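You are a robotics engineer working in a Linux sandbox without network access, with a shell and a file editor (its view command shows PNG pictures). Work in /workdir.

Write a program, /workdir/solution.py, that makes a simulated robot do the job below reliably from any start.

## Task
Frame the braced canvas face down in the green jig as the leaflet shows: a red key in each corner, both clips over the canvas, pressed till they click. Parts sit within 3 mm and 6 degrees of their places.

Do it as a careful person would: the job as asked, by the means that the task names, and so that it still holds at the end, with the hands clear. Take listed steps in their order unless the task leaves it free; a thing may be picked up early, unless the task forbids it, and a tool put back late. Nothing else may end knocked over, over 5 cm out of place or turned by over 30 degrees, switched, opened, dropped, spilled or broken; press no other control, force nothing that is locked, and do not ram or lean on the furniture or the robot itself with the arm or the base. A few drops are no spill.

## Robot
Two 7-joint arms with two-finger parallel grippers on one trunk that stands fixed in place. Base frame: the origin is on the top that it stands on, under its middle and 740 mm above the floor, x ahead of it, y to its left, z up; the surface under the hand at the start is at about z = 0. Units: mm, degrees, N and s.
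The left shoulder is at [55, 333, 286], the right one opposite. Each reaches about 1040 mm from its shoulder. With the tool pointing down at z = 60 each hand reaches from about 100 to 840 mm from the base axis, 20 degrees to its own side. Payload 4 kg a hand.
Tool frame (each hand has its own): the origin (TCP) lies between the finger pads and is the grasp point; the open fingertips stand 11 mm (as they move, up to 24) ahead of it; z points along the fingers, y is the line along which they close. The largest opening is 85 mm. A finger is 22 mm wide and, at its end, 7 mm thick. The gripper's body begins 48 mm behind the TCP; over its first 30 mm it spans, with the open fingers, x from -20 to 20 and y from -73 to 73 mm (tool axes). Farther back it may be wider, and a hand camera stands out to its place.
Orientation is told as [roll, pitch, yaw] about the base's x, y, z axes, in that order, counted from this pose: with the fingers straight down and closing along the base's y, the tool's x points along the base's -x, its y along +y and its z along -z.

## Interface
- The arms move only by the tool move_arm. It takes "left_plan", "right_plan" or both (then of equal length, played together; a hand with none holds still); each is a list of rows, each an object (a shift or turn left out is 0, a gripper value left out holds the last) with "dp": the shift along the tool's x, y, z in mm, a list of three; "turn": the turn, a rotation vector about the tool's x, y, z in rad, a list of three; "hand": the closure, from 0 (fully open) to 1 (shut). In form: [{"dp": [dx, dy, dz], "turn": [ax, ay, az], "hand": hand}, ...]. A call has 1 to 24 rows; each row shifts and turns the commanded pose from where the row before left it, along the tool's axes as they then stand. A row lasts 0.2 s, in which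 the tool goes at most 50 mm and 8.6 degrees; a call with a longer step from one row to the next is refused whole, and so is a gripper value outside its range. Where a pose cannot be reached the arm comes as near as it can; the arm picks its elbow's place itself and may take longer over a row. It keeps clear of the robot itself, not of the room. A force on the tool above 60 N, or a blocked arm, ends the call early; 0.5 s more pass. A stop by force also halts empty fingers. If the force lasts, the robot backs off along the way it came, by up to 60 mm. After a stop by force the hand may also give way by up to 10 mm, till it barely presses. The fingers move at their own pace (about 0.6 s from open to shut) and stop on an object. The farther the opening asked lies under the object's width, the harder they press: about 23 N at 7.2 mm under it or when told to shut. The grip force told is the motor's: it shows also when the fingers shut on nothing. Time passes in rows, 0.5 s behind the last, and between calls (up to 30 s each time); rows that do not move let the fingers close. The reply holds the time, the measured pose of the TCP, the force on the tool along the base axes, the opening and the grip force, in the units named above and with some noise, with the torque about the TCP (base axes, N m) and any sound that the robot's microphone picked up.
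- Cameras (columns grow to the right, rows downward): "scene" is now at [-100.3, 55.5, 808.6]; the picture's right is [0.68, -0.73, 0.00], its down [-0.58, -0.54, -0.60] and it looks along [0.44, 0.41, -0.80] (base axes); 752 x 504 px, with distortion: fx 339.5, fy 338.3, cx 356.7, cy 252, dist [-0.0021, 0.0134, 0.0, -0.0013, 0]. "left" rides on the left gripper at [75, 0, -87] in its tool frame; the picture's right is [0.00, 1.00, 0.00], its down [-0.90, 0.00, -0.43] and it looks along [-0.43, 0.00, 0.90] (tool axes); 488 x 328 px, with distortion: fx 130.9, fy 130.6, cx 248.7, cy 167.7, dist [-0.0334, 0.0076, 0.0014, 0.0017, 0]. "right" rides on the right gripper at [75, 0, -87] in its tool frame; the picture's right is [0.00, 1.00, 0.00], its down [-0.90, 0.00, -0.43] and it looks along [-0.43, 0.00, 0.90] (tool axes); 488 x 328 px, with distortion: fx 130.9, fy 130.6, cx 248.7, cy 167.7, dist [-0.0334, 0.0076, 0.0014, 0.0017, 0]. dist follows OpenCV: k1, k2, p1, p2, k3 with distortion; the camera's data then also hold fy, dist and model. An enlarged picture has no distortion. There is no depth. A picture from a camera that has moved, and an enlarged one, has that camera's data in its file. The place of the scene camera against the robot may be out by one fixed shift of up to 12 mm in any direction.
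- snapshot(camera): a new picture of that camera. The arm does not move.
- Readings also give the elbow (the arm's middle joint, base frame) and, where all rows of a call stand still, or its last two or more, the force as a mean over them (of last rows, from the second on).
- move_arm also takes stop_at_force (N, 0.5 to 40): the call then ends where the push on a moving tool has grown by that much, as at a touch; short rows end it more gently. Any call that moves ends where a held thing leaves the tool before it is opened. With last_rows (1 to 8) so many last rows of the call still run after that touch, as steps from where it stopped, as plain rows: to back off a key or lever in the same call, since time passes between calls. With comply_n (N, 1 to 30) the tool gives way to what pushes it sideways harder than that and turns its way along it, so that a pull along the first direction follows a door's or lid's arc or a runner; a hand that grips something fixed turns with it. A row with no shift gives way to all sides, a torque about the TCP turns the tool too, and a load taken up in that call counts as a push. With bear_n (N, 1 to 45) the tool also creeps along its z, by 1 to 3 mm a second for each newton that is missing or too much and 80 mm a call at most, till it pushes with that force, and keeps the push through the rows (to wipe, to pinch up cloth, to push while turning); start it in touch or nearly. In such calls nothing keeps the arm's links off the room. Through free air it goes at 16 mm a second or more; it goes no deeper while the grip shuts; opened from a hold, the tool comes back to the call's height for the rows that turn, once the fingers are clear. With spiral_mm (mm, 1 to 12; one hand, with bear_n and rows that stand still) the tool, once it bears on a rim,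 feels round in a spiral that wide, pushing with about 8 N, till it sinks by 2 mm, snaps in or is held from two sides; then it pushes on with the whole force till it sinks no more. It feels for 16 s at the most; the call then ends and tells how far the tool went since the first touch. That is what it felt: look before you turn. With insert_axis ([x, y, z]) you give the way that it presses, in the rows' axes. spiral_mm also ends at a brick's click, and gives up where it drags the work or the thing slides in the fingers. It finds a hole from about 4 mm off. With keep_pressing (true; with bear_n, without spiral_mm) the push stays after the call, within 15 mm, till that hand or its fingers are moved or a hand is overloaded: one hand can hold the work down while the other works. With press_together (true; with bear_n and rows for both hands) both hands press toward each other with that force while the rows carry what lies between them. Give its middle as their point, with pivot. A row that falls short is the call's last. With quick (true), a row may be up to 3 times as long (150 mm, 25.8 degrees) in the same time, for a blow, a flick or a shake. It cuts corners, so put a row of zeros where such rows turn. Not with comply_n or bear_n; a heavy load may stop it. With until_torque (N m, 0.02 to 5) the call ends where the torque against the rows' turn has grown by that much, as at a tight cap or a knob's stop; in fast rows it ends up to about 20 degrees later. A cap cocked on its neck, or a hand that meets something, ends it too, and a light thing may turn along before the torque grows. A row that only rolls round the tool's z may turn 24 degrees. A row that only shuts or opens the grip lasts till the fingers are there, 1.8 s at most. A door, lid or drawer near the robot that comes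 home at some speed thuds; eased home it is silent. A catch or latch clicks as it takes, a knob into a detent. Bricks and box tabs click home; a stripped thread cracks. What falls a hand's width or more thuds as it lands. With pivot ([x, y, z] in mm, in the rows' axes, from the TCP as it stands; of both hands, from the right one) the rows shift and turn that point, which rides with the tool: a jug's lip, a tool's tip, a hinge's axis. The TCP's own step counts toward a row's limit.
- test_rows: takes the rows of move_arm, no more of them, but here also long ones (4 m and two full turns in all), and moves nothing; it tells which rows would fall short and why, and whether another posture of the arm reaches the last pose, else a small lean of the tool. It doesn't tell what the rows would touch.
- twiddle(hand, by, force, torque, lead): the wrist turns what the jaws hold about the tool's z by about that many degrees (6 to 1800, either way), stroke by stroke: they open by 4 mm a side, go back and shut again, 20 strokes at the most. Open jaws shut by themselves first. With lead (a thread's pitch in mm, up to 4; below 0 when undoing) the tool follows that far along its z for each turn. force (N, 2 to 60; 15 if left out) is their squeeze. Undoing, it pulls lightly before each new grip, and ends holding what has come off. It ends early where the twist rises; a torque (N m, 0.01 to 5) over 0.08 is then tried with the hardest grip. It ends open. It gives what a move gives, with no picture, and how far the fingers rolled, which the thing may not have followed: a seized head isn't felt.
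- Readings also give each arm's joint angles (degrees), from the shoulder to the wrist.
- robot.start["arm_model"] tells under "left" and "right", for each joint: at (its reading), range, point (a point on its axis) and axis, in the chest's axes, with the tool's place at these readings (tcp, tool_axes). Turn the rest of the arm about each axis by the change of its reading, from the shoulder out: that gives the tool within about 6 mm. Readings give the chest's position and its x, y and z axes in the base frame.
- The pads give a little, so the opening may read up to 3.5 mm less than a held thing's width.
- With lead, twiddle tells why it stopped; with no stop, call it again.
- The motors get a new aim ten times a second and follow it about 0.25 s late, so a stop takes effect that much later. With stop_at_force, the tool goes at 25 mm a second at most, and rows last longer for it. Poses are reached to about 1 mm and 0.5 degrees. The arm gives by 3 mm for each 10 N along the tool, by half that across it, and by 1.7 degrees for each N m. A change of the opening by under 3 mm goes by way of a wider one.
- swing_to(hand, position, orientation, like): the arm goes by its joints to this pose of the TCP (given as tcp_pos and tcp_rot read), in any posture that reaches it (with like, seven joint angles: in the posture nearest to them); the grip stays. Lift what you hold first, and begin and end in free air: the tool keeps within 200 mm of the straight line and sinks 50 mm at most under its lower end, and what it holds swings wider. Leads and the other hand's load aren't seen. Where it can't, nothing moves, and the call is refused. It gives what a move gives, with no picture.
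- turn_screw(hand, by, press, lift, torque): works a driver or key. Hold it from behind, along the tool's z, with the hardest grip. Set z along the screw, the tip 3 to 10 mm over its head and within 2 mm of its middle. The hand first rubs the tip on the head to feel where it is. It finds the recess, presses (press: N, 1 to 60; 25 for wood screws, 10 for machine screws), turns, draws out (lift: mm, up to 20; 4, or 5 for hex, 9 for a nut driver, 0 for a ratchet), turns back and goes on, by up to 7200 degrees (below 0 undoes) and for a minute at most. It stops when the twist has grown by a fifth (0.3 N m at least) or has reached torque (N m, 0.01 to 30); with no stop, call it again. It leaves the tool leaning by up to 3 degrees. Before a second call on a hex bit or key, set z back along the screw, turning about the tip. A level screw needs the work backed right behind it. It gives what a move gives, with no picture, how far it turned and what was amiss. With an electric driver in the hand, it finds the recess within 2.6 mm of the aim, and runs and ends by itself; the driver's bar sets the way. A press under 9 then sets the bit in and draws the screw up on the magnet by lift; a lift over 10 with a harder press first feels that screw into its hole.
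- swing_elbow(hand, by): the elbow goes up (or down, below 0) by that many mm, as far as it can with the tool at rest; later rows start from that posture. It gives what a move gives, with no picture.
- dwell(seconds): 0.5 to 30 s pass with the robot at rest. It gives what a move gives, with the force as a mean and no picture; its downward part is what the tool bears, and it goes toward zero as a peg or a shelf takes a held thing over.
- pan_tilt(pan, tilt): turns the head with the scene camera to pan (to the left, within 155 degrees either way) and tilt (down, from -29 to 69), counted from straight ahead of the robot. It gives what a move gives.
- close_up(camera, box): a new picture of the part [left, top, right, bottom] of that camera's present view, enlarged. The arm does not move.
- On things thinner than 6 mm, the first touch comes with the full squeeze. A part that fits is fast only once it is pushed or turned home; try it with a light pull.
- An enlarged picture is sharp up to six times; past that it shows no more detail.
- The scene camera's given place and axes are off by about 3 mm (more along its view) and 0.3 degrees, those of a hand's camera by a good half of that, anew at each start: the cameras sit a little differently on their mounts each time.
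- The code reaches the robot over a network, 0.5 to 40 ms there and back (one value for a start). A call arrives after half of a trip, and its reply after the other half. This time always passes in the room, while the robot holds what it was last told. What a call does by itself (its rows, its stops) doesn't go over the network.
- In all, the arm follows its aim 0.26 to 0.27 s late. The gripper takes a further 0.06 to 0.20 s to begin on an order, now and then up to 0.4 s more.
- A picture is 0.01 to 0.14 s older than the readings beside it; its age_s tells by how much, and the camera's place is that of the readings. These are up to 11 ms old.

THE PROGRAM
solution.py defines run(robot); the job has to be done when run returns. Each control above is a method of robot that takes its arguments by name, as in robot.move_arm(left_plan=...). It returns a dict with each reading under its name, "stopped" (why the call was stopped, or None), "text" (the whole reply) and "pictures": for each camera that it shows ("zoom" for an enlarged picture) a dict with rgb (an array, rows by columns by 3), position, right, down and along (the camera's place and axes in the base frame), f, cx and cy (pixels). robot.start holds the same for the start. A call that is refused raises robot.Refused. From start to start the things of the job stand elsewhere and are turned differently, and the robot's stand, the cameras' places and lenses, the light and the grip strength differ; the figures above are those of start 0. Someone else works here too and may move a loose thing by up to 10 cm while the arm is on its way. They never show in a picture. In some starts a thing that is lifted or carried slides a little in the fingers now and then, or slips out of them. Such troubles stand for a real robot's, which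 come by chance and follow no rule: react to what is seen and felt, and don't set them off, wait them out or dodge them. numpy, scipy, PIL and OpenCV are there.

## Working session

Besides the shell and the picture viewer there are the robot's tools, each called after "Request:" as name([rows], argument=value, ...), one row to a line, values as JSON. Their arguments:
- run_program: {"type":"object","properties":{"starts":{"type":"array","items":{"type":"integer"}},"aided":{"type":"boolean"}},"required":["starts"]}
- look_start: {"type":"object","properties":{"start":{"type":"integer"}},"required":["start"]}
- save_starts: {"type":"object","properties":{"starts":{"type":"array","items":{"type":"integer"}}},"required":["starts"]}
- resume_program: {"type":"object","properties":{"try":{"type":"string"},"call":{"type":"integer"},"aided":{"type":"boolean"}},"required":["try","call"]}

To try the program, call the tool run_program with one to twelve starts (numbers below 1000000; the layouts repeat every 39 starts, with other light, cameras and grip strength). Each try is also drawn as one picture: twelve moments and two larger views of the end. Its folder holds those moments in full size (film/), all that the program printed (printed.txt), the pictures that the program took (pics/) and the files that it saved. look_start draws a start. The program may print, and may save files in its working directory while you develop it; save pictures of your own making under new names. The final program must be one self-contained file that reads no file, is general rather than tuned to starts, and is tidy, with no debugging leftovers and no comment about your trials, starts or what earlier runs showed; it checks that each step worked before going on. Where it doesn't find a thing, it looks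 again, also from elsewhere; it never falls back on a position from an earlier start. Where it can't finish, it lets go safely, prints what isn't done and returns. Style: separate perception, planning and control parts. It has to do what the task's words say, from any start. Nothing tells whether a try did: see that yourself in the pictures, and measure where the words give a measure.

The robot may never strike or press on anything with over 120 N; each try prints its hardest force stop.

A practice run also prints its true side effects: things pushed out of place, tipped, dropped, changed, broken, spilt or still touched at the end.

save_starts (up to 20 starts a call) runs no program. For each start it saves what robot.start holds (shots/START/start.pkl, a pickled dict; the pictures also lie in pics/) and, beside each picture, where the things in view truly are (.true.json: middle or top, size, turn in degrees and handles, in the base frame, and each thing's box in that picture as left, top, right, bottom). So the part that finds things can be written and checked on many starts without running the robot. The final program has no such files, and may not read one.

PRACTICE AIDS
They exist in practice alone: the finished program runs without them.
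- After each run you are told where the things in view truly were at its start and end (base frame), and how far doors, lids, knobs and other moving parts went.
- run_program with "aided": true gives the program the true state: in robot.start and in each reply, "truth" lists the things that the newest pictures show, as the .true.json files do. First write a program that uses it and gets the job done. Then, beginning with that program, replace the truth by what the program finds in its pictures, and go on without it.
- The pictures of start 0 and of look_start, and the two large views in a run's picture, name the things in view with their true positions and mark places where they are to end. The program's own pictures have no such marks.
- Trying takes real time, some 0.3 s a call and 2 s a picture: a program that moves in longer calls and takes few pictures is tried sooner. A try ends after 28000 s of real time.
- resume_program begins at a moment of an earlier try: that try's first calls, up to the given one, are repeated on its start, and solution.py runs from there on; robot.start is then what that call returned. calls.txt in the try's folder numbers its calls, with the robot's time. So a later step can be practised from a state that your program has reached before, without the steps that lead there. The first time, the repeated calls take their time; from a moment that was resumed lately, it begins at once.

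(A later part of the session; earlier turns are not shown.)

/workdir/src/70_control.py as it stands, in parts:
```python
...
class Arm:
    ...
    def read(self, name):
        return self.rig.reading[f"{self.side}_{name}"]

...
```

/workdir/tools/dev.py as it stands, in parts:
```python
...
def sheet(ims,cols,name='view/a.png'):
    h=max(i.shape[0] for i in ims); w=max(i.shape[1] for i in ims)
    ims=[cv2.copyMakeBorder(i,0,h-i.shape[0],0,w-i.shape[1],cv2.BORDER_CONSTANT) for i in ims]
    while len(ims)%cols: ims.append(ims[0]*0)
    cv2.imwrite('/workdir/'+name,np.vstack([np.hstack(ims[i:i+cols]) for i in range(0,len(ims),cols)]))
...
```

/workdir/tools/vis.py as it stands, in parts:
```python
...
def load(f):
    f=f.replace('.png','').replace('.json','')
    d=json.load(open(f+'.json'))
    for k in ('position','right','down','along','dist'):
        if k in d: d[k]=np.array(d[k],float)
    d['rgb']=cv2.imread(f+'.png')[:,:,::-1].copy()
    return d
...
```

```bash
cd /workdir && cat src/75_eyes.py src/77_mover.py
```

```text
# ======================================================================================
# Control, part 2: the cameras
# ======================================================================================

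SCAN_DETAIL = 1.0       # pixels per mm when searching


class Camera:
    """Takes enlarged pictures, which have no distortion."""

    def __init__(self, rig, world, name):
        self.rig, self.world, self.name = rig, world, name
        self.lens = rig.robot.start["pictures"][name]
        self.size = np.array(np.shape(self.lens["rgb"])[1::-1])
        self.correction = np.eye(4)

    def outlook(self):
        """What the camera would show now, without taking a picture."""
        return View(self.lens, self.pose(), self.robot_in_view() + self.world.leaflet_solids())

    def zoom(self, centre=(0, 0), times=1.0):
        half = (self.size - 0.02) / (2 * np.clip(times, 1, 6))
        centre = np.clip(centre, half + 0.005, self.size - half - 0.005)
        reply = self.rig.call("close_up", camera=self.name, box=np.r_[centre - half, centre + half].tolist())
        picture = reply["pictures"]["zoom"]
        self.note(camera_pose(picture))
        return View(picture, self.pose(), self.outlook().occluders)

    def look(self, spots):
        """Pictures, as large as can be, of those of the round spots (point, radius) that are in sight."""
        outlook, views = self.outlook(), []
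        for point, radius in spots:
            ring = at_height(circle(radius, corners=12), 0)
            core = point + 0.6 * ring
            if outlook.sees(core, 3).mean() > 0.3 and not any(view.contains(view.project(core)).all() for view in views):
                pixels = outlook.project(point + ring)
                views.append(self.zoom((pixels.min(0) + pixels.max(0)) / 2, (self.size / np.ptp(pixels, axis=0)).min()))
        return views

    def look_at(self, shape, pose, margin=0.0):
        return self.look([(apply(pose, point), radius + margin) for point, radius in shape.details])

    def scan(self, points):
        """Pictures that cover those of the points which the camera sees well, and which points these are."""
        outlook, views = self.outlook(), []
        pixels, times = outlook.project(points), SCAN_DETAIL / outlook.pixels_per_mm(points)
        seen = outlook.sees(points, 4) & (times < 6) & (unit(outlook.eye - points)[:, 2] > 0.5)
        pending = np.flatnonzero(seen)
        while len(pending):
            reach = 0.46 * self.size / np.maximum(times[pending], 1)[:, None]
            first = pixels[pending[np.argmax(norm(pixels[pending] - pixels[pending].mean(0)))]]
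            centres = np.all(np.abs(pixels[pending] - first) <= reach, 1)
            inside = np.all(np.abs(pixels[pending[centres], None] - pixels[pending]) <= reach[centres, None], 2)
            best = inside.sum(1).argmax()
            if inside[best].sum() > 3:
                views.append(self.zoom(pixels[pending[centres][best]], times[pending[centres][best]]))
            else:
                seen[pending[inside[best]]] = False
            pending = pending[~inside[best]]
        return views, seen


class HeadCamera(Camera):
    PAN_AXIS = np.array([-160.0, 0.0])

    def __init__(self, rig, world):
        super().__init__(rig, world, "scene")
        self.told = camera_pose(self.lens)

    def pose(self):
        return self.correction @ self.told

    def note(self, told):
        self.told = told

    def robot_in_view(self):
        return [Balls.joined([arm.body() for arm in self.rig.arms] + [STAND])]

    def turn(self, pan, tilt):
        """Turns the head, and gives its whole view from there."""
        self.rig.call("pan_tilt", pan=float(np.clip(pan, -150, 150)), tilt=float(np.clip(tilt, 20, 68.5)))
        return self.zoom()

    def face(self, point):
        x, y = point[:2] - self.PAN_AXIS
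        return self.turn(np.arctan2(y, x) / DEG, np.arctan2(self.told[2, 3] - point[2], np.hypot(x, y) - 70) / DEG)


class HandCamera(Camera):
    def __init__(self, rig, world, arm):
        super().__init__(rig, world, arm.side)
        self.arm = arm
        self.offsets = []               # of the place that pictures tell from the one the readings give
        self.told = None
        self.calibrated = False

    def pose(self):
        if self.told and self.told[0] is self.rig.reading:
            return shifted(self.told[1], -np.median(self.offsets, 0)) @ self.correction
        return self.arm.pose @ CAMERA_MOUNT @ self.correction

    def note(self, told):
        if not self.told or self.told[0] is not self.rig.reading:
            self.offsets.append(place_of(told) - place_of(self.arm.pose @ CAMERA_MOUNT))
        self.told = self.rig.reading, told

    def robot_in_view(self):
        solids = [solid.grown(1.0).moved(self.arm.pose) for solid in gripper_solids(round(self.arm.opening))]
        return solids + [Balls.joined([self.arm.body(False), self.rig.other(self.arm).body(), MAST])]


# ======================================================================================
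# Control, part 3: getting about, and keeping track of the table
# ======================================================================================

class Mover:
    """Takes one arm at a time where it is wanted, with the other one out of the way."""

    def __init__(self, rig, world):
        self.rig, self.world = rig, world
        self.planner = Planner(world, {arm.side: arm.chain for arm in rig.arms})
        self.resting = set()

    def starts(self):
        return {arm.side: (arm.posture, 1.0 if arm in self.resting else 0.0) for arm in self.rig.arms}

    def travel(self, arm, posture):
        self.resting.discard(arm)
        for tries_left in (2, 1, 0):
            space = Space(self.world, arm.chain, self.rig.other(arm).body(), arm.opening, arm.load)
            route = space.route(arm.posture, posture, self.planner.random, detour=tries_left < 2)
            if route is None:
                raise Trouble(f"the {arm.side} arm finds no free way")
            try:
                return arm.follow(route)
            except Refusal:
                if not tries_left:
                    raise

    def rest(self, arm):
        if arm not in self.resting:
            self.travel(arm, self.planner.rest(arm.side))
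            self.resting.add(arm)

    def go(self, arm, posture):
        self.rest(self.rig.other(arm))
        self.travel(arm, posture)

    def go_to_see(self, points, distance):
        """Brings the handier arm's camera before some points; gives that arm, or None if neither gets there."""
        options = [(first_cost + cost, side, lookout) for side, (posture, first_cost) in self.starts().items()
                   for cost, lookout, _ in self.planner.lookouts(side, points, distance, posture)[:1]]
        if not options:
            return None
        _, side, posture = min(options, key=lambda option: option[0])
        self.go(self.rig.arm(side), posture)
        return self.rig.arm(side)


class Watcher:
    """Finds and measures things, and keeps the world up to date."""

    def __init__(self, rig, world, mover):
        self.rig, self.world, self.mover = rig, world, mover
        self.head = HeadCamera(rig, world)
        self.cameras = {arm: HandCamera(rig, world, arm) for arm in rig.arms}

    def survey_room(self):
        """Finds the jig, the leaflet and the borders of the table before any arm moves."""
        world, view = self.world, self.head.zoom()
        for pan in (0, 35, -35, None):
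            guess = guess_jig(view)
            world.jig = find_jig(guess, self.head.look([(place_of(guess), JIG.radius)]))
            if world.jig is not None or pan is None:
                break
            view = self.head.turn(pan, 55)
        if world.jig is None:
            raise Trouble("the jig is not in sight")
        world.leaflet = find_leaflet(world.jig, view)
        if world.leaflet is None:
            view = self.head.face(apply(world.jig, (0, 200, 0)))
            world.leaflet = find_leaflet(world.jig, view)
        if world.leaflet is None:
            raise Trouble("the leaflet is not in sight, so the arms cannot keep clear of it")
        view.occluders += world.leaflet_solids()
        for name, heading, nearest, farthest, along in BORDERS:
            distance = find_border(world.jig, [view], heading, nearest, farthest, along)
            if distance is None:
                other = self.head.face(apply(world.jig @ flat(0, 0, 0, heading), (nearest, 0, 0)))
                distance = find_border(world.jig, [view, other], heading, nearest, farthest, along) or nearest
            setattr(world, name, distance if name == "back" else -distance)

    def calibrate(self, arm):
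        """Finds how a hand's camera sits on its mount by looking at the jig from three sides."""
        world, camera = self.world, self.cameras[arm]
        points = [apply(world.jig, np.multiply(point, (0.6, 0.6, 1))) for point, _ in JIG.details]
        point = min(points, key=lambda point: abs(norm(point[:2] - arm.chain.shoulder[:2]) - 470))
        others = [solid for part in world.parts for solid in part.solids()]
        views, yaws, pose = [], [], world.jig
        for _ in range(3):
            lookouts = [(posture, yaw) for _, posture, yaw in self.mover.planner.lookouts(arm.side, point, 205, arm.posture)
                        if all(abs(wrap(yaw - used)) > 80 * DEG for used in yaws)]
            if not lookouts:
                break
            self.mover.go(arm, lookouts[0][0])
            yaws.append(lookouts[0][1])
            if not views:
                pose = locate(JIG, pose, [camera.zoom(camera.size / 2, 1.6)], 28, 3 * DEG, others).pose
            views += camera.look_at(JIG, pose)
        correction, fit = fit_mount(JIG, pose, views, others)
        if len(yaws) < 2 or fit.score < GOOD_FIT:
            raise Trouble(f"the {arm.side} hand's camera does not make out the jig")
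        camera.correction = camera.correction @ correction
        if not any(camera.calibrated for camera in self.cameras.values()):
            change = fit.pose @ inverse(world.jig)
            world.move_all(change)
            self.head.correction = change
        camera.calibrated = True

    def identify(self, camera, views, ruled_out):
        """Adds the missing parts that the views suggest and that a closer look bears out."""
        world = self.world
        for kind, shape in SHAPES.items():
            looks = 0
            for pose in candidates(world, kind, views) if world.missing(kind) else ():
                if not world.missing(kind) or looks > 5:
                    break
                if not world.has_room(shape, pose) or any(
                        name == kind and gap_between(pose, old)[0] < 10 for name, old in ruled_out):
                    continue
                others = world.things(near=place_of(pose), within=shape.radius + 40)
                if not suggests(kind, pose, views, others):
                    continue
                fit = recognise(kind, pose, views, others) if shape.radius > SMALL else None
                if fit is None:
                    close = camera.look_at(shape, pose, 10)
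                    fit = recognise(kind, pose, close, others)
                    fit = fit if fit and has_colour(kind, fit.pose, close) else None
                    if fit is None and close:
                        looks += 1
                        ruled_out += [(kind, pose)] if shape.radius < SMALL else []
                if fit and world.has_room(shape, fit.pose):
                    world.parts.append(Part(kind, fit.pose))

    def search(self, points):
        """Looks over these points of the table, from the head and then from the hands, till no part is missing."""
        world, views, ruled_out = self.world, [], []
        points = points[np.all([body.distance(points + 5 * UP) > 5 for body in self.mover.planner.fixtures()], 0)]

        def sweep(camera):
            nonlocal points
            new_views, seen = camera.scan(points)
            points = points[~seen]
            if new_views:
                views.extend(new_views)
                self.identify(camera, views, ruled_out)
            return world.complete()

        self.head.face(points[world.thickest(points, 500)].mean(0))
        if sweep(self.head):
            return True
        for arm in self.rig.arms:
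            self.mover.rest(arm)
        outside = points
        for _ in range(3):
            if sweep(self.head):
                return True
            outlook = self.head.outlook()
            outside = outside[~outlook.contains(outlook.project(outside), 4)]
            if len(outside) < 6:
                break
            self.head.face(outside[world.thickest(outside, 500)].mean(0))
        self.calibrate_one()
        for _ in range(10):
            if len(points) < 3:
                break
            crowd = points[world.thickest(points, 130)]
            arm = self.mover.go_to_see(crowd, 320)
            if arm and sweep(self.cameras[arm]):
                return True
            if (cdist(points, crowd).min(1) == 0).sum() > 0.8 * len(crowd):
                points = points[cdist(points, crowd).min(1) > 0]
        return False

    def calibrate_one(self):
        """The first hand's camera to be calibrated also tells where the jig is exactly."""
        if not any(camera.calibrated for camera in self.cameras.values()):
            self.calibrate(min(self.rig.arms, key=lambda arm: abs(norm(self.world.jig[:2, 3] - arm.chain.shoulder[:2]) - 430)))

    def find_missing(self, near=None):
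        """Searches about the place where a part was lost, then the whole table."""
        world, points = self.world, self.world.table_points()
        if near is None or not self.search(points[norm(points[:, :2] - near[:2]) < 260]):
            self.search(points)
        if world.complete():
            world.right = min(TABLE_RIGHT, 130 + max(apply(inverse(world.jig), part.shape.corners_at(part.pose))[:, 0].max()
                                                     for part in world.parts + [Part("canvas", world.jig @ flat(300, 0))]))

    def measure(self, arm, part):
        """Measures a part from where the hand is; tells whether it is still there."""
        camera, reach = self.cameras[arm], 16.0 if part.rough else 6.0
        others = self.world.things(part, place_of(part.pose), part.shape.radius + 40)
        fit = recognise(part.kind, part.pose, camera.look_at(part.shape, part.pose, reach - 6), others, reach, whole=False)
        if fit:
            part.pose, part.rough = fit.pose, False
        return fit is not None

    def measure_load(self, arm):
        load = arm.load
        pose = arm.pose @ load.in_tool
        views = self.cameras[arm].look_at(load.part.shape, pose)
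        if not views:
            return False
        fit = fit_in_hand(load, arm.pose, views)
        if fit.score > GOOD_FIT:
            load.in_tool = inverse(arm.pose) @ fit.pose
        return fit.score > GOOD_FIT

    def measure_frame(self, arm, corners=QUADRANTS):
        """Measures the mouldings in the jig at some corners; gives the pictures."""
        world, camera = self.world, self.cameras[arm]
        spots = [(apply(world.jig, (sx * (FRAME_HALF[0] - 20), sy * (FRAME_HALF[1] - 20), FRAME_TOP)), 40) for sx, sy in corners]
        views = camera.look(spots)
        held = arm.load.part.shape.solids_at(arm.pose @ arm.load.in_tool) if arm.load else []
        for part in world.fitted("long moulding", "short moulding"):
            fit = refine(part.shape, part.pose, views, world.things(part) + held, slack=(1.0, 1.0, 0.002))
            if fit.score > GOOD_FIT and max(len(detail.points) for detail in fit.details(part.shape)) > 25:
                part.pose = fit.pose
        return views
```

```bash
cd /workdir && cat src/80_job.py; cat tools/show.py; ls runs; ls /tmp/*.py
```

```text
# ======================================================================================
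# The job
# ======================================================================================

RIM = {"long moulding": BLOCK_HEIGHT, "short moulding": MOULDING_HEIGHT, "key": POCKET_DEPTH,
       "canvas": MOULDING_HEIGHT - LIP_HEIGHT, "clip": PIN_HEIGHT}      # how deep a part goes into its place
TOLERANCE = (2.5, 4 * DEG)
MOST_SETBACKS = 20


class Job:
    def __init__(self, robot):
        self.rig, self.world = Rig(robot), World()
        self.mover = Mover(self.rig, self.world)
        self.planner = self.mover.planner
        self.watcher = Watcher(self.rig, self.world, self.mover)
        self.lost_at = None

    def run(self):
        self.watcher.survey_room()
        setbacks = 0
        while setbacks < MOST_SETBACKS:
            try:
                if self.step():
                    break
            except Trouble as trouble:
                setbacks += 1
                print(f"Setback: {trouble}")
                self.recover()
        for arm in self.rig.arms:
            self.mover.rest(arm)

    def due(self):
        """The kind of part that the leaflet asks for next."""
        return next((kind for kind in PLACES if self.world.open_places(kind)), None)

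    def step(self):
        """Does the next thing; tells whether the frame is finished."""
        for arm in self.rig.arms:
            if arm.load:
                return self.deliver(arm)
        if not self.world.complete():
            self.watcher.find_missing(self.lost_at)
            self.watcher.calibrate_one()
            self.lost_at = None
        if self.due() is None:
            return True
        if not self.world.loose(self.due()):
            raise Trouble(f"no loose {self.due()} is to be seen")
        self.fetch(self.due())

    def recover(self):
        for arm in self.rig.arms:
            if arm.load and not arm.holds():
                self.lost_at, arm.load = place_of(arm.pose), None
            if arm.pose[2, 3] < HOVER + 15:
                arm.aim = arm.pose
                arm.rise(HOVER + 25 - arm.pose[2, 3])

    def lose(self, part, why):
        self.world.parts.remove(part)
        self.lost_at = place_of(part.pose)
        raise Trouble(f"a {part.kind} {why}")

    def fetch(self, kind):
        """Takes up a part, unless a look from above it calls for a new plan."""
        transfer = self.planner.transfer(kind, self.mover.starts())
        if transfer is None:
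            raise Trouble(f"no {kind} can be brought to its place")
        arm, part, grasp = self.rig.arm(transfer.side), transfer.part, transfer.grasp
        if not self.watcher.cameras[arm].calibrated:
            return self.watcher.calibrate(arm)
        self.mover.go(arm, transfer.posture)
        arm.open_to(grasp.opening)
        planned = part.pose
        for other in self.world.parts:
            if other is not part and other.rough and finger_room(planned @ grasp.tool, grasp.opening, other.solids()) < 15:
                self.watcher.measure(arm, other)
        if not self.watcher.measure(arm, part):
            self.lose(part, "is not where it was seen")
        distance, angle = gap_between(planned, part.pose)
        if distance < 20 and angle < 12 * DEG and self.planner.fingers_fit(part, part.pose, grasp.tool, grasp.opening):
            self.pick(arm, part, grasp, transfer.goal)
        else:
            part.setbacks += 0.05

    def pick(self, arm, part, grasp, goal):
        tool = part.pose @ grasp.tool
        arm.line(shifted(tool, 35 * UP), rest=0)
        if arm.line(tool, step=5, touch=8, rest=2):
            part.rough, part.setbacks = True, part.setbacks + 1
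            raise Trouble(f"the fingers came down on something beside a {part.kind}")
        width = arm.grip()
        if not -4 < width - grasp.width < 2:
            arm.open_to(grasp.opening)
            part.rough, part.setbacks = True, part.setbacks + 1
            raise Trouble(f"the fingers closed to {width:.0f} mm on a {part.kind}")
        self.world.parts.remove(part)
        self.world.held = part
        arm.load = Load(part, grasp, held_pose(part, grasp, arm.pose), goal)
        arm.rise(lift_from(part.pose))

    def deliver(self, arm):
        load = arm.load
        kind = load.part.kind
        choice = self.planner.delivery(arm.side, load, [load.goal], arm.posture)
        if choice is None:
            raise Trouble(f"the {kind} cannot be brought to its place")
        goal, posture = choice
        self.mover.go(arm, posture)
        if goal.place is None:
            self.set_down(arm, goal.pose)
        else:
            self.fit_in(arm, goal)

    def lower(self, arm, pose, touch=5.0, beyond=2.0):
        """Lowers the held part toward a pose till it bears; gives how far above the pose it stays."""
        arm.line(arm.tool_for(shifted(pose, -beyond * UP)), step=1.6, touch=touch, rest=2)
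        return (arm.pose @ arm.load.in_tool)[2, 3] - pose[2, 3]

    def poise(self, arm, pose):
        """Brings the held part exactly to a pose in free air."""
        arm.line(arm.tool_for(shifted(pose, 3 * UP)), step=15)
        arm.trim(arm.tool_for(pose))

    def let_go(self, arm, pose, place=None):
        load = arm.load
        arm.open_to(load.grasp.width + RELEASE_PLAY)
        load.part.pose, load.part.place, load.part.rough = pose, place, place is None
        self.world.parts.append(load.part)
        arm.load = self.world.held = None

    def set_down(self, arm, pose):
        self.watcher.measure_load(arm)
        arm.line(arm.tool_for(shifted(pose, 8 * UP)), step=5, touch=5)
        self.lower(arm, pose)
        self.let_go(arm, pose)
        arm.rise(lift_from(pose))

    def seat_for(self, arm, goal):
        """The place of the held part, after a fresh look at the part and at the mouldings that it goes onto."""
        kind = arm.load.part.kind
        self.watcher.measure_load(arm)
        if kind in ("key", "clip"):
            x, y, _ = place_of(PLACES[kind][goal.place])
            self.watcher.measure_frame(arm, [(sx, sy) for sx, sy in QUADRANTS if sx * x >= -1 and sy * y > 0])
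        seat = self.world.seat(kind, goal.place)
        return seat @ flat(0, 0, 0, np.pi * round(yaw_of(inverse(seat) @ goal.pose) / np.pi))

    def fit_in(self, arm, goal):
        part, hover = arm.load.part, arm.aim
        seat = self.seat_for(arm, goal)
        inserts = {"long moulding": self.insert_long, "short moulding": self.insert_short, "key": self.insert_key,
                   "canvas": self.insert_canvas, "clip": self.insert_clip}
        if not inserts[part.kind](arm, seat):
            arm.rise(hover[2, 3] - arm.aim[2, 3])
            raise Trouble(f"a {part.kind} did not go into its place")
        self.let_go(arm, seat, goal.place)
        if part.kind == "key":
            self.press_key(arm, part)
        arm.rise(hover[2, 3] - arm.aim[2, 3])
        self.check(arm, part)

    def insert_long(self, arm, seat):
        seat = seat @ flat(0, -0.3)
        self.poise(arm, shifted(seat, (BLOCK_HEIGHT + 2) * UP))
        return self.lower(arm, seat) < 2

    def insert_short(self, arm, seat):
        """Comes in from outside just over the jig's blocks, so that the mitres find each other."""
        over = shifted(seat, (BLOCK_HEIGHT + 2.5) * UP)
        self.poise(arm, shifted(seat @ flat(0, -5), (MOULDING_HEIGHT + 2) * UP))
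        if self.lower(arm, over @ flat(0, -5), beyond=0) > 3:
            return False
        arm.trim(arm.tool_for(over @ flat(0, -0.3)))
        return self.lower(arm, seat @ flat(0, -0.3)) < 2

    def insert_key(self, arm, seat):
        """The fingers take a key into its pocket only as far as they stand back from its foot."""
        self.poise(arm, shifted(seat, (POCKET_DEPTH + 1.5) * UP))
        return self.lower(arm, shifted(seat, (POCKET_DEPTH - 5) * UP), beyond=1.5) < 2

    def press_key(self, arm, key):
        turned = rigid(turn=turn_of(arm.aim))
        tool = shifted(pads_over(turned, 0, 0, 0.5), np.r_[key.pose[:2, 3], FRAME_TOP])
        arm.rise(16)
        arm.grip()
        arm.line(shifted(tool, 13 * UP), rest=0)
        arm.line(shifted(tool, -2 * UP), step=2.5, touch=8, rest=2)
        return arm.pose[2, 3] - tool[2, 3] < 2

    def insert_canvas(self, arm, seat):
        self.poise(arm, shifted(seat, (MOULDING_HEIGHT - LIP_HEIGHT + 1.5) * UP))
        return self.lower(arm, seat) < 2

    def insert_clip(self, arm, seat):
        self.poise(arm, shifted(seat, (PIN_HEIGHT + 1.5) * UP))
        arm.heard_click = False
        self.lower(arm, seat, touch=10, beyond=4)
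        return arm.heard_click

    def check(self, arm, part):
        if not self.watcher.measure(arm, part):
            self.lose(part, "is not in its place")
        distance, angle = gap_between(part.pose, self.world.nominal(part.kind, part.place))
        angle = abs(wrap(angle * 2 * np.pi / part.shape.period)) * part.shape.period / (2 * np.pi)
        if distance > TOLERANCE[0] or angle > TOLERANCE[1]:
            part.place = None
            raise Trouble(f"a {part.kind} sits {distance:.1f} mm and {angle / DEG:.1f} degrees off its place")
        if part.kind == "key" and not self.world.open_places("key"):
            self.watcher.measure_frame(arm)


def run(robot):
    Job(robot).run()
# show.py cols scale run:idx,idx[,a-b] ... [o]   (o = overlay the world as it was known right after)
exec(open('/workdir/tools/dev.py').read())
cols=int(sys.argv[1]); sc=float(sys.argv[2]); ims=[]; ov='o' in sys.argv
for a in sys.argv[3:]:
    if a=='o': continue
    run,ix=a.split(':'); L=load_log(run)['log']
    for t in ix.split(','):
        for i in range(int(t.split('-')[0]),int(t.split('-')[-1])+1):
            e=L[i]; v=view_of(e); im=bright(v.rgb)
            if ov:
                items=[(SHAPES[k],P) for k,P,_ in e['parts']]+([(SHAPES[e['load'][0]],e['tool']@e['load'][1])] if e['load'] else [])
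                for sh,P in items+[(JIG,e['jig'])]:
                    for p in EdgePoints(sh,P,v,spacing=6).pixels: cv2.circle(im,tuple(np.round(p).astype(int).tolist()),1,(255,255,0),-1)
            im=cv2.resize(im,(int(488*sc),int(328*sc)),interpolation=cv2.INTER_AREA)
            cv2.putText(im,'%s:%d %s'%(run[-7:],i,e['cam']),(3,14),0,0.45,(0,255,255),1); ims.append(im)
sheet(ims,cols)
002_start1
003_start1
004_start1
005_start1
006_start3
007_start3
008_start3
009_start3
010_start3
011_start3
012_start3
013_start13
014_start39
014_start40
014_start41
014_start42
014_start43
014_start44
014_start45
014_start46
014_start47
014_start48
014_start49
014_start50
015_start0
015_start3
016_start39
016_start42
016_start45
016_start47
016_start49
016_start50
016_start56
016_start58
/tmp/ba.py
/tmp/f1.py
/tmp/m.py
/tmp/m2.py
/tmp/q.py
/tmp/t1.py
/tmp/t10.py
/tmp/t11.py
/tmp/t12.py
/tmp/t13.py
/tmp/t2.py
/tmp/t3.py
/tmp/t4.py
/tmp/t5.py
/tmp/t6.py
/tmp/t7.py
/tmp/t8.py
/tmp/t9.py
```

```bash
cd /workdir && python3 tools/show.py 2 1.5 016_start45:53-56 016_start56:8,9 && cat /tmp/t13.py && grep -n "long" runs/016_start45/trace.txt | head -40
```

```text
exec(open('/workdir/tools/dev.py').read())
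JJ=pickle.load(open('/workdir/tools/jigs.pkl','rb'))
for k in range(20):
    w,C,q=true_world(k); s=pickle.load(open('/workdir/shots/%d/start.pkl'%k,'rb'))
    p=s['pictures']['scene']; v=View(p,camera_pose(p),[Balls.joined([C[a].body(q[a]) for a in C])])
    print('%d: %.2f %.2f;'%(k,refine(JIG,w.jig,[v]).score,refine(STANDING_LEAFLET,w.leaflet,[v]).score),end=' ')
4:[   2|  9]   rec long moulding NO (420.2 381.4 0.0|80.8) d (5.6 -3.4 0.0|0.3) 0.29/56 0.29/26 3..7
5:[   2| 11]   rec long moulding NO (419.3 377.6 0.0|80.8) d (1.7 -3.1 0.0|0.3) 0.34/98 0.33/76 [8, 9]
6:[   2| 11]   rec long moulding NO (417.3 363.2 0.0|80.8) d (5.4 -3.4 0.0|0.3) 0.30/55 0.31/28 3..7
7:[   2| 13]   rec long moulding NO (415.0 351.4 0.0|80.8) d (-6.6 -3.1 0.0|0.3) 0.38/82 0.32/82 [10, 11]
15:[  29| 22]   rec long moulding NO (405.2 288.5 0.0|80.8) d (2.7 -3.4 0.0|0.3) 0.34/80 0.32/135 3..18
16:[  29| 24]   rec long moulding NO (404.2 284.4 0.0|80.8) d (-1.5 -3.1 0.0|0.3) 0.37/81 0.30/68 [19, 20]
17:[  29| 24]   rec long moulding NO (407.2 301.0 0.0|80.8) d (-2.8 -3.4 0.0|0.3) 0.36/83 0.30/127 3..18
18:[  29| 26]   rec long moulding NO (407.1 302.3 0.0|80.8) d (-1.6 -3.2 0.0|0.3) 0.37/84 0.29/73 [21, 22]
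19:[  29| 26]   rec long moulding NO (679.9 -134.4 0.0|-89.7) d (1.8 -2.2 0.0|0.0) 0.37/23 0.41/41 3..18
20:[  29| 28]   rec long moulding NO (679.7 -132.9 0.0|-89.8) d (0.3 -2.3 0.0|0.0) 0.37/56 0.44/53 [23, 24]
21:[  29| 28]   rec long moulding NO (680.0 -162.4 0.0|-89.7) d (5.8 -2.2 0.0|0.0) 0.30/27 0.45/26 3..18
22:[  29| 30]   rec long moulding NO (679.8 -155.0 0.0|-89.8) d (-1.6 -2.3 0.0|-0.0) 0.38/54 0.44/52 [25, 26]
23:[  29| 30]   rec long moulding NO (679.8 -117.1 0.0|-89.7) d (2.5 -2.2 0.0|0.0) 0.36/23 0.42/41 3..18
24:[  29| 32]   rec long moulding NO (679.7 -116.3 0.0|-89.8) d (1.8 -2.3 0.0|0.0) 0.36/60 0.41/55 [27, 28]
25:[  29| 32]   rec long moulding NO (412.6 334.8 0.0|80.8) d (-2.1 -2.9 0.0|0.3) 0.35/106 0.34/86 3..18
26:[  29| 34]   rec long moulding NO (413.2 339.7 0.0|80.8) d (2.8 -2.6 0.0|0.3) 0.35/95 0.31/71 [29, 30]
27:[  42| 37]   rec long moulding NO (405.2 288.5 0.0|80.8) d (2.7 -3.4 0.0|0.3) 0.34/80 0.32/135 3..32
28:[  42| 39]   rec long moulding NO (399.9 286.7 0.0|80.6) d (0.1 1.4 0.0|0.1) 0.31/52 0.39/35 [33, 34]
29:[  42| 39]   rec long moulding NO (407.2 301.0 0.0|80.8) d (-2.8 -3.4 0.0|0.3) 0.36/83 0.30/127 3..32
30:[  42| 41]   rec long moulding NO (403.2 306.4 0.0|80.6) d (1.8 1.4 0.0|0.1) 0.31/60 0.54/11 [35, 36]
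31:[  42| 41]   rec long moulding NO (679.9 -134.4 0.0|-89.7) d (1.8 -2.2 0.0|0.0) 0.37/23 0.41/41 3..32
32:[  42| 43]   rec long moulding NO (672.7 -140.6 0.0|-89.5) d (8.0 -9.3 0.0|0.3) 0.17/44 0.27/43 [37, 38]
33:[  42| 43]   rec long moulding NO (680.0 -162.4 0.0|-89.7) d (5.8 -2.2 0.0|0.0) 0.30/27 0.45/26 3..32
34:[  42| 45]   rec long moulding NO (673.0 -163.9 0.0|-89.5) d (7.4 -9.2 0.0|0.3) 0.17/44 0.28/42 [39, 40]
35:[  42| 45]   rec long moulding NO (679.8 -117.1 0.0|-89.7) d (2.5 -2.2 0.0|0.0) 0.36/23 0.42/41 3..32
36:[  42| 47]   rec long moulding NO (673.2 -122.0 0.0|-90.0) d (7.4 -8.8 0.0|-0.2) 0.16/44 0.25/43 [41, 42]
37:[  42| 47]   rec long moulding NO (412.6 334.8 0.0|80.8) d (-2.1 -2.9 0.0|0.3) 0.35/106 0.34/86 3..32
38:[  42| 48]   rec long moulding NO (407.5 334.7 0.0|80.8) d (-3.1 2.2 0.0|0.3) 0.32/48 0.00/0 [43]
41:[  72| 63]   rec long moulding NO (198.2 560.4 0.0|175.9) d (5.5 -0.9 0.0|-1.8) 0.46/48 0.56/26 3..54
42:[  72| 65]   rec long moulding OK (197.7 560.6 0.0|176.0) d (6.0 -1.0 0.0|-1.7) 0.85/68 0.71/62 [55, 56]
43:[  72| 65]   rec long moulding NO (408.5 309.2 0.0|80.8) d (1.9 -3.0 0.0|0.4) 0.36/85 0.31/121 3..54
44:[  72| 66]   rec long moulding NO (411.5 315.8 0.0|81.6) d (9.0 -4.8 0.0|1.2) 0.00/0 -0.01/20 [57]
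45:[  72| 66]   rec long moulding NO (405.2 288.4 0.0|80.8) d (-0.8 -3.1 0.0|0.4) 0.34/80 0.32/135 3..54
46:[  72| 67]   rec long moulding NO (402.1 294.7 0.0|78.6) d (4.8 0.9 0.0|-1.8) 0.00/0 0.02/10 [58]
47:[  72| 67]   rec long moulding NO (412.6 334.6 0.0|80.8) d (3.5 -3.9 0.0|0.4) 0.35/106 0.34/86 3..54
48:[  72| 68]   rec long moulding NO (413.1 339.6 0.0|80.5) d (8.5 -3.6 0.0|0.1) 0.00/0 0.12/29 [59]
49:[  72| 68]   rec long moulding NO (679.9 -134.4 0.0|-89.7) d (1.8 -2.4 0.0|0.1) 0.37/23 0.41/41 3..54
50:[  72| 68]   rec long moulding NO (417.0 361.9 0.0|80.8) d (0.6 -2.9 0.0|0.4) 0.33/108 0.32/64 3..54
51:[  72| 69]   rec long moulding NO (421.2 368.1 0.0|80.9) d (7.4 -5.9 0.0|0.5) 0.00/0 0.27/36 [60]
52:[  72| 69]   rec long moulding NO (679.8 -116.4 0.0|-89.8) d (1.8 -2.4 0.0|0.1) 0.35/23 0.42/41 3..54
```

View /workdir/view/a.png

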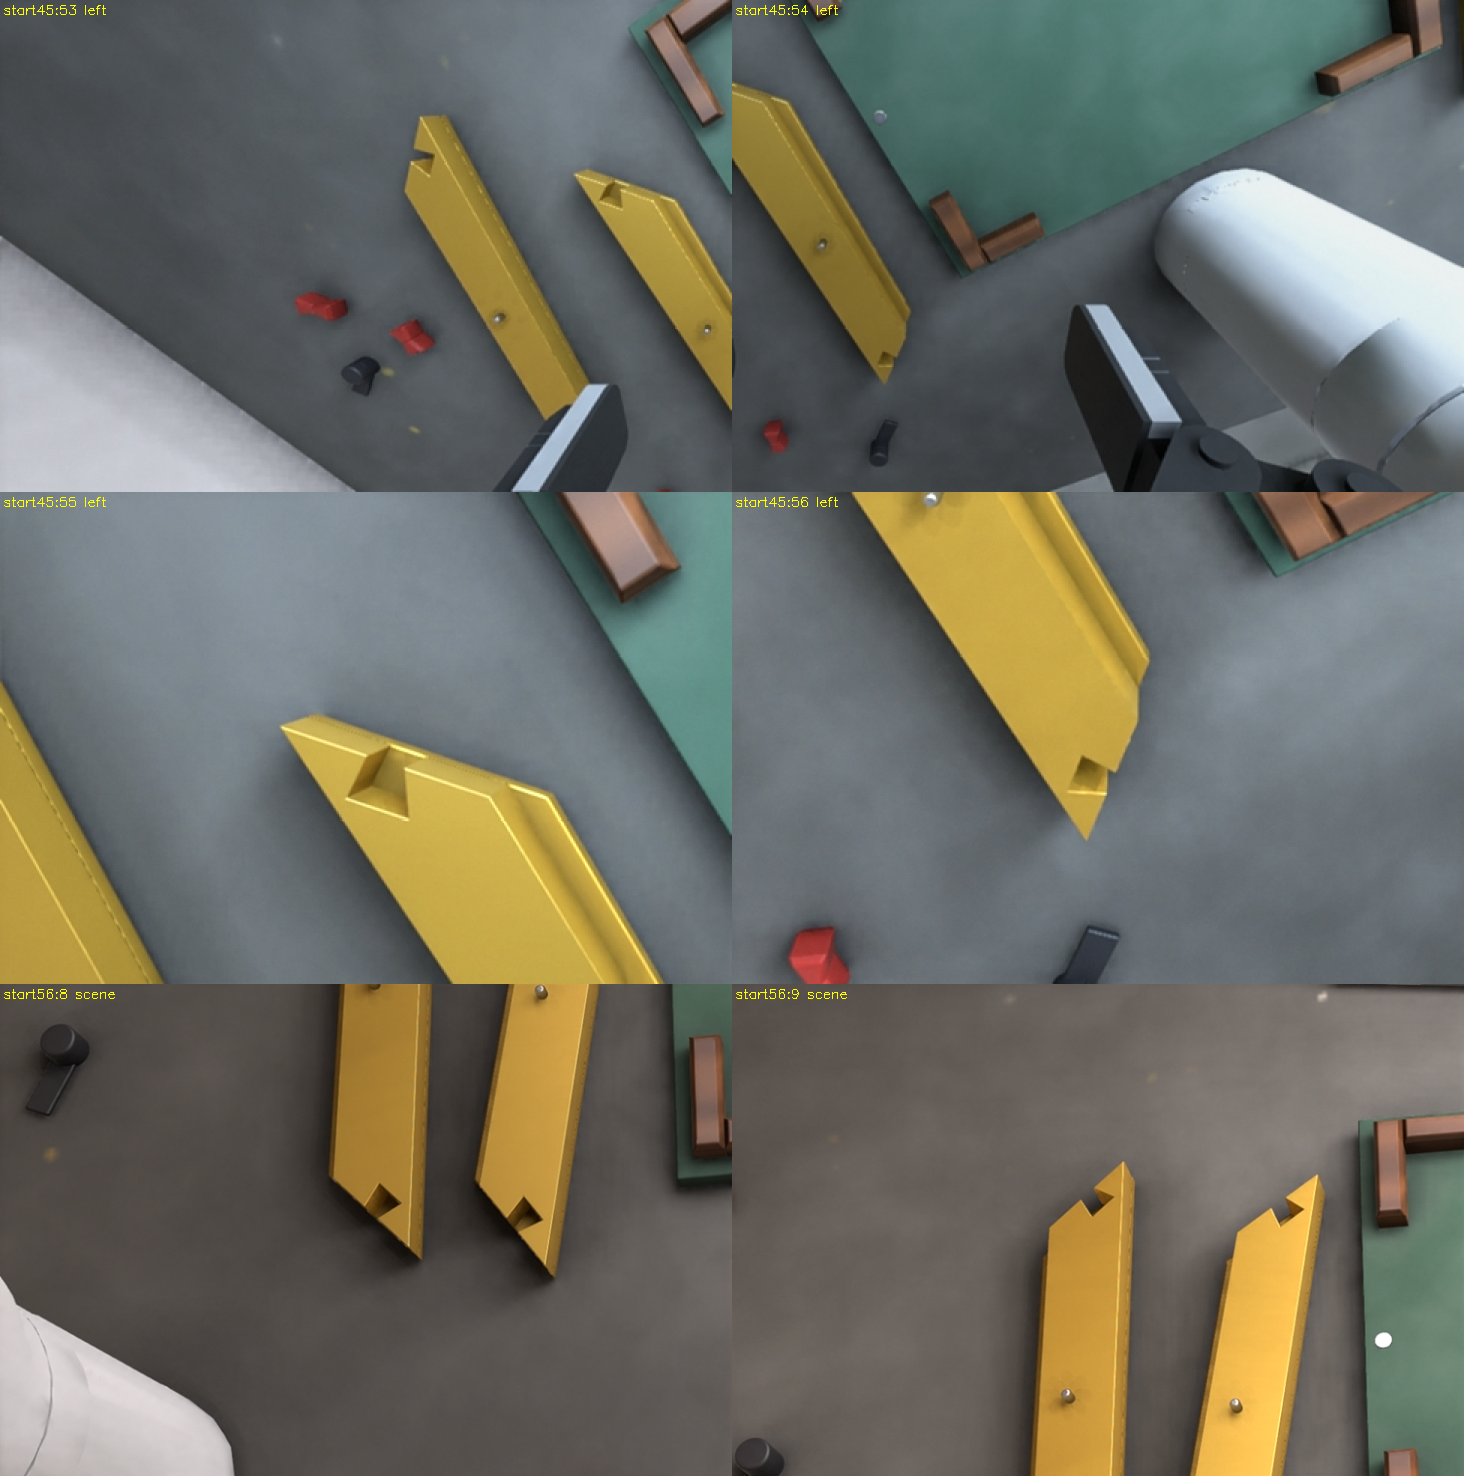

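```bash
cd /workdir && grep -v "rec long moulding NO" runs/016_start45/trace.txt | cut -c1-170; echo; grep -v "rec long moulding NO" runs/016_start56/trace.txt | cut -c1-170; grep "rec long moulding NO (2" runs/016_start56/trace.txt | head -8
```

```text
[   0|  2] jig score 0.62
[   0|  2] leaflet score 0.71
[   0|  2] room (241.1 342.7 0.0|-89.8) leaf (446.3 354.9 0.0|-100.2) -588 440 -368
[   2| 13]   rec short moulding OK (176.8 159.1 0.0|-179.9) d (0.0 0.4 0.0|1.4) 0.68/30 0.81/78 3..7
[   2| 13]   rec short moulding OK (274.5 74.8 0.0|170.3) d (-1.0 -2.2 0.0|-2.3) 0.67/25 0.77/48 3..7
[   2| 13]   rec canvas OK (263.9 -66.3 0.0|-11.9) d (-0.6 -1.2 0.0|-0.9) 0.82/61 0.81/63 0.79/62 0.87/60 3..7
[   2| 14]   rec key OK (46.7 775.8 0.0|-63.6) d (1.6 -2.6 0.0|0.4) 0.79/28 [12]
[   2| 15]   rec key OK (60.2 688.3 0.0|-20.7) d (-1.3 -3.5 0.0|-8.1) 0.76/30 [13]
[   2| 16]   rec clip OK (2.0 624.3 0.0|-138.4) d (-1.2 0.2 0.0|-0.0) 0.72/87 [14]
[   2| 17]   rec clip NO (88.6 -33.3 0.0|100.9) d (-0.4 -0.9 0.0|5.8) 0.40/65 [15]
[  67| 60] mount (2.1 -2.8 1.9|-0.1 0.2 -0.1) score 0.86 jig (245.1 349.4 0.0|-89.9) 45..52
[  72| 61] see [170.6 514.2   0. ] 131 left
[  72| 65]   rec long moulding OK (197.7 560.6 0.0|176.0) d (6.0 -1.0 0.0|-1.7) 0.85/68 0.71/62 [55, 56]
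[  72| 70]   rec key OK (343.7 792.5 0.0|46.8) d (-5.0 -3.3 0.0|8.1) 0.80/28 [61]
[  72| 71]   rec clip OK (294.5 815.2 0.0|24.5) d (0.9 1.9 0.0|-2.4) 0.63/79 [62]
[  88| 72] see [175.1 766.7   0. ] 27 left
[  88| 74]   rec key OK (294.8 759.0 0.0|-10.0) d (0.2 -0.0 0.0|2.8) 0.82/32 [64]
[ 102| 76] see [-65.5  -0.5   0. ] 14 left
[ 118| 82] see [ 67.9 -10.    0. ] 3 right
[ 128| 84] see [623.5 571.6   0. ] 30 left
[ 128| 85]   route 4 0.4s
[ 147| 89] see [653.  233.4   0. ] 37 left
[ 158| 93] see [ 52.8 429.9   0. ] 1 left
[ 158| 93] see [654.2 277.2   0. ] 25 None
[ 164| 94] see [190.8 910.5   0. ] 1 left
[ 166| 95] see [480.8 911.7   0. ] 2 left
[ 166| 95] FOUND 10 right 640.0
[ 166| 95] END real 305 cpu 83 pics 71

[   0|  2] jig score 0.76
[   0|  2] leaflet score 0.74
[   0|  2] room (296.5 -50.8 0.0|-90.2) leaf (485.9 -101.9 0.0|-97.2) -600 440 -372
[   3|  9]   rec long moulding OK (263.4 149.9 0.0|-8.7) d (2.1 -0.2 0.0|-1.2) 0.76/52 0.75/51 3..7
[   3| 11]   rec short moulding OK (290.8 -323.1 0.0|-175.6) d (-1.4 -0.6 0.0|0.0) 0.74/26 0.80/51 3..7
[   3| 11]   rec short moulding NO (301.2 224.6 0.0|-0.6) d (0.6 2.4 0.0|-1.8) 0.40/53 0.71/51 3..7
[   3| 13]   rec short moulding OK (301.1 224.9 0.0|-0.5) d (0.5 2.7 0.0|-1.8) 0.50/64 0.83/62 [10, 11]
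[   3| 13]   rec canvas NO (320.4 -451.7 0.0|5.8) d (-1.6 -1.6 0.0|0.4) 0.77/34 0.76/47 0.36/3 0.85/32 3..7
[   3| 15]   rec canvas OK (320.4 -451.6 0.0|5.9) d (-1.6 -1.5 0.0|0.5) 0.83/97 0.83/83 0.63/8 0.88/79 [12, 13]
[   3| 16]   rec key OK (37.2 135.8 0.0|-99.3) d (0.5 -0.6 0.0|-9.0) 0.81/28 [14]
[   3| 17]   rec key OK (81.0 34.8 0.0|12.0) d (-0.1 -0.8 0.0|-0.6) 0.54/26 [15]
[   3| 18]   rec key OK (574.4 192.1 0.0|-20.1) d (-4.8 -1.7 0.0|-7.0) 0.82/28 [16]
[   3| 19]   rec key OK (407.6 416.2 0.0|4.2) d (-2.3 2.0 0.0|17.3) 0.84/30 [17]
[   3| 20]   rec clip OK (266.1 371.0 0.0|67.3) d (-1.5 0.3 0.0|-7.9) 0.69/89 [18]
[  53| 39] mount (0.1 0.2 -0.3|-0.0 -0.1 -0.0) score 0.87 jig (294.8 -50.4 0.0|-89.9) 23..31
[  67| 42] see [ 153.  -539.8    0. ] 110 right
[  81| 45] see [136.5 461.2   0. ] 71 left
[  81| 48]   rec clip OK (173.3 441.7 0.0|-112.8) d (-0.4 0.5 0.0|-3.4) 0.66/99 [35]
[  94| 50] see [ 24.6 -23.    0. ] 3 left
[ 107| 54] see [ 679.5 -306.1    0. ] 45 right
[ 123| 58] see [675.   73.7   0. ] 20 left
[ 123| 59] see [707.8 -69.1   0. ] 24 None
[ 123| 59] FOUND 10 right 640.0
[ 123| 59] END real 192 cpu 41 pics 38
[   3|  9]   rec long moulding NO (260.2 225.0 0.0|-0.5) d (-1.6 2.5 0.0|2.1) 0.35/49 0.45/51 3..7
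[   3| 11]   rec long moulding NO (268.2 225.2 0.0|-0.5) d (6.4 3.1 0.0|2.2) 0.45/59 0.43/57 [8, 9]
```

```bash
cd /workdir && cat > /tmp/s.py <<'E'
exec(open('/workdir/tools/dev.py').read())
ims=[]
for k in range(20):
    s=pickle.load(open('/workdir/shots/%d/start.pkl'%k,'rb')); im=np.asarray(s['pictures']['scene']['rgb'])[:,:,::-1]
    ims.append(cv2.resize(im[60:444,90:660],(380,256),interpolation=cv2.INTER_AREA))
sheet(ims,4)
E
timeout 100 python3 /tmp/s.py; ls shots
```

```text
0
1
10
11
12
13
14
15
16
17
18
19
2
3
4
5
6
7
8
9
```

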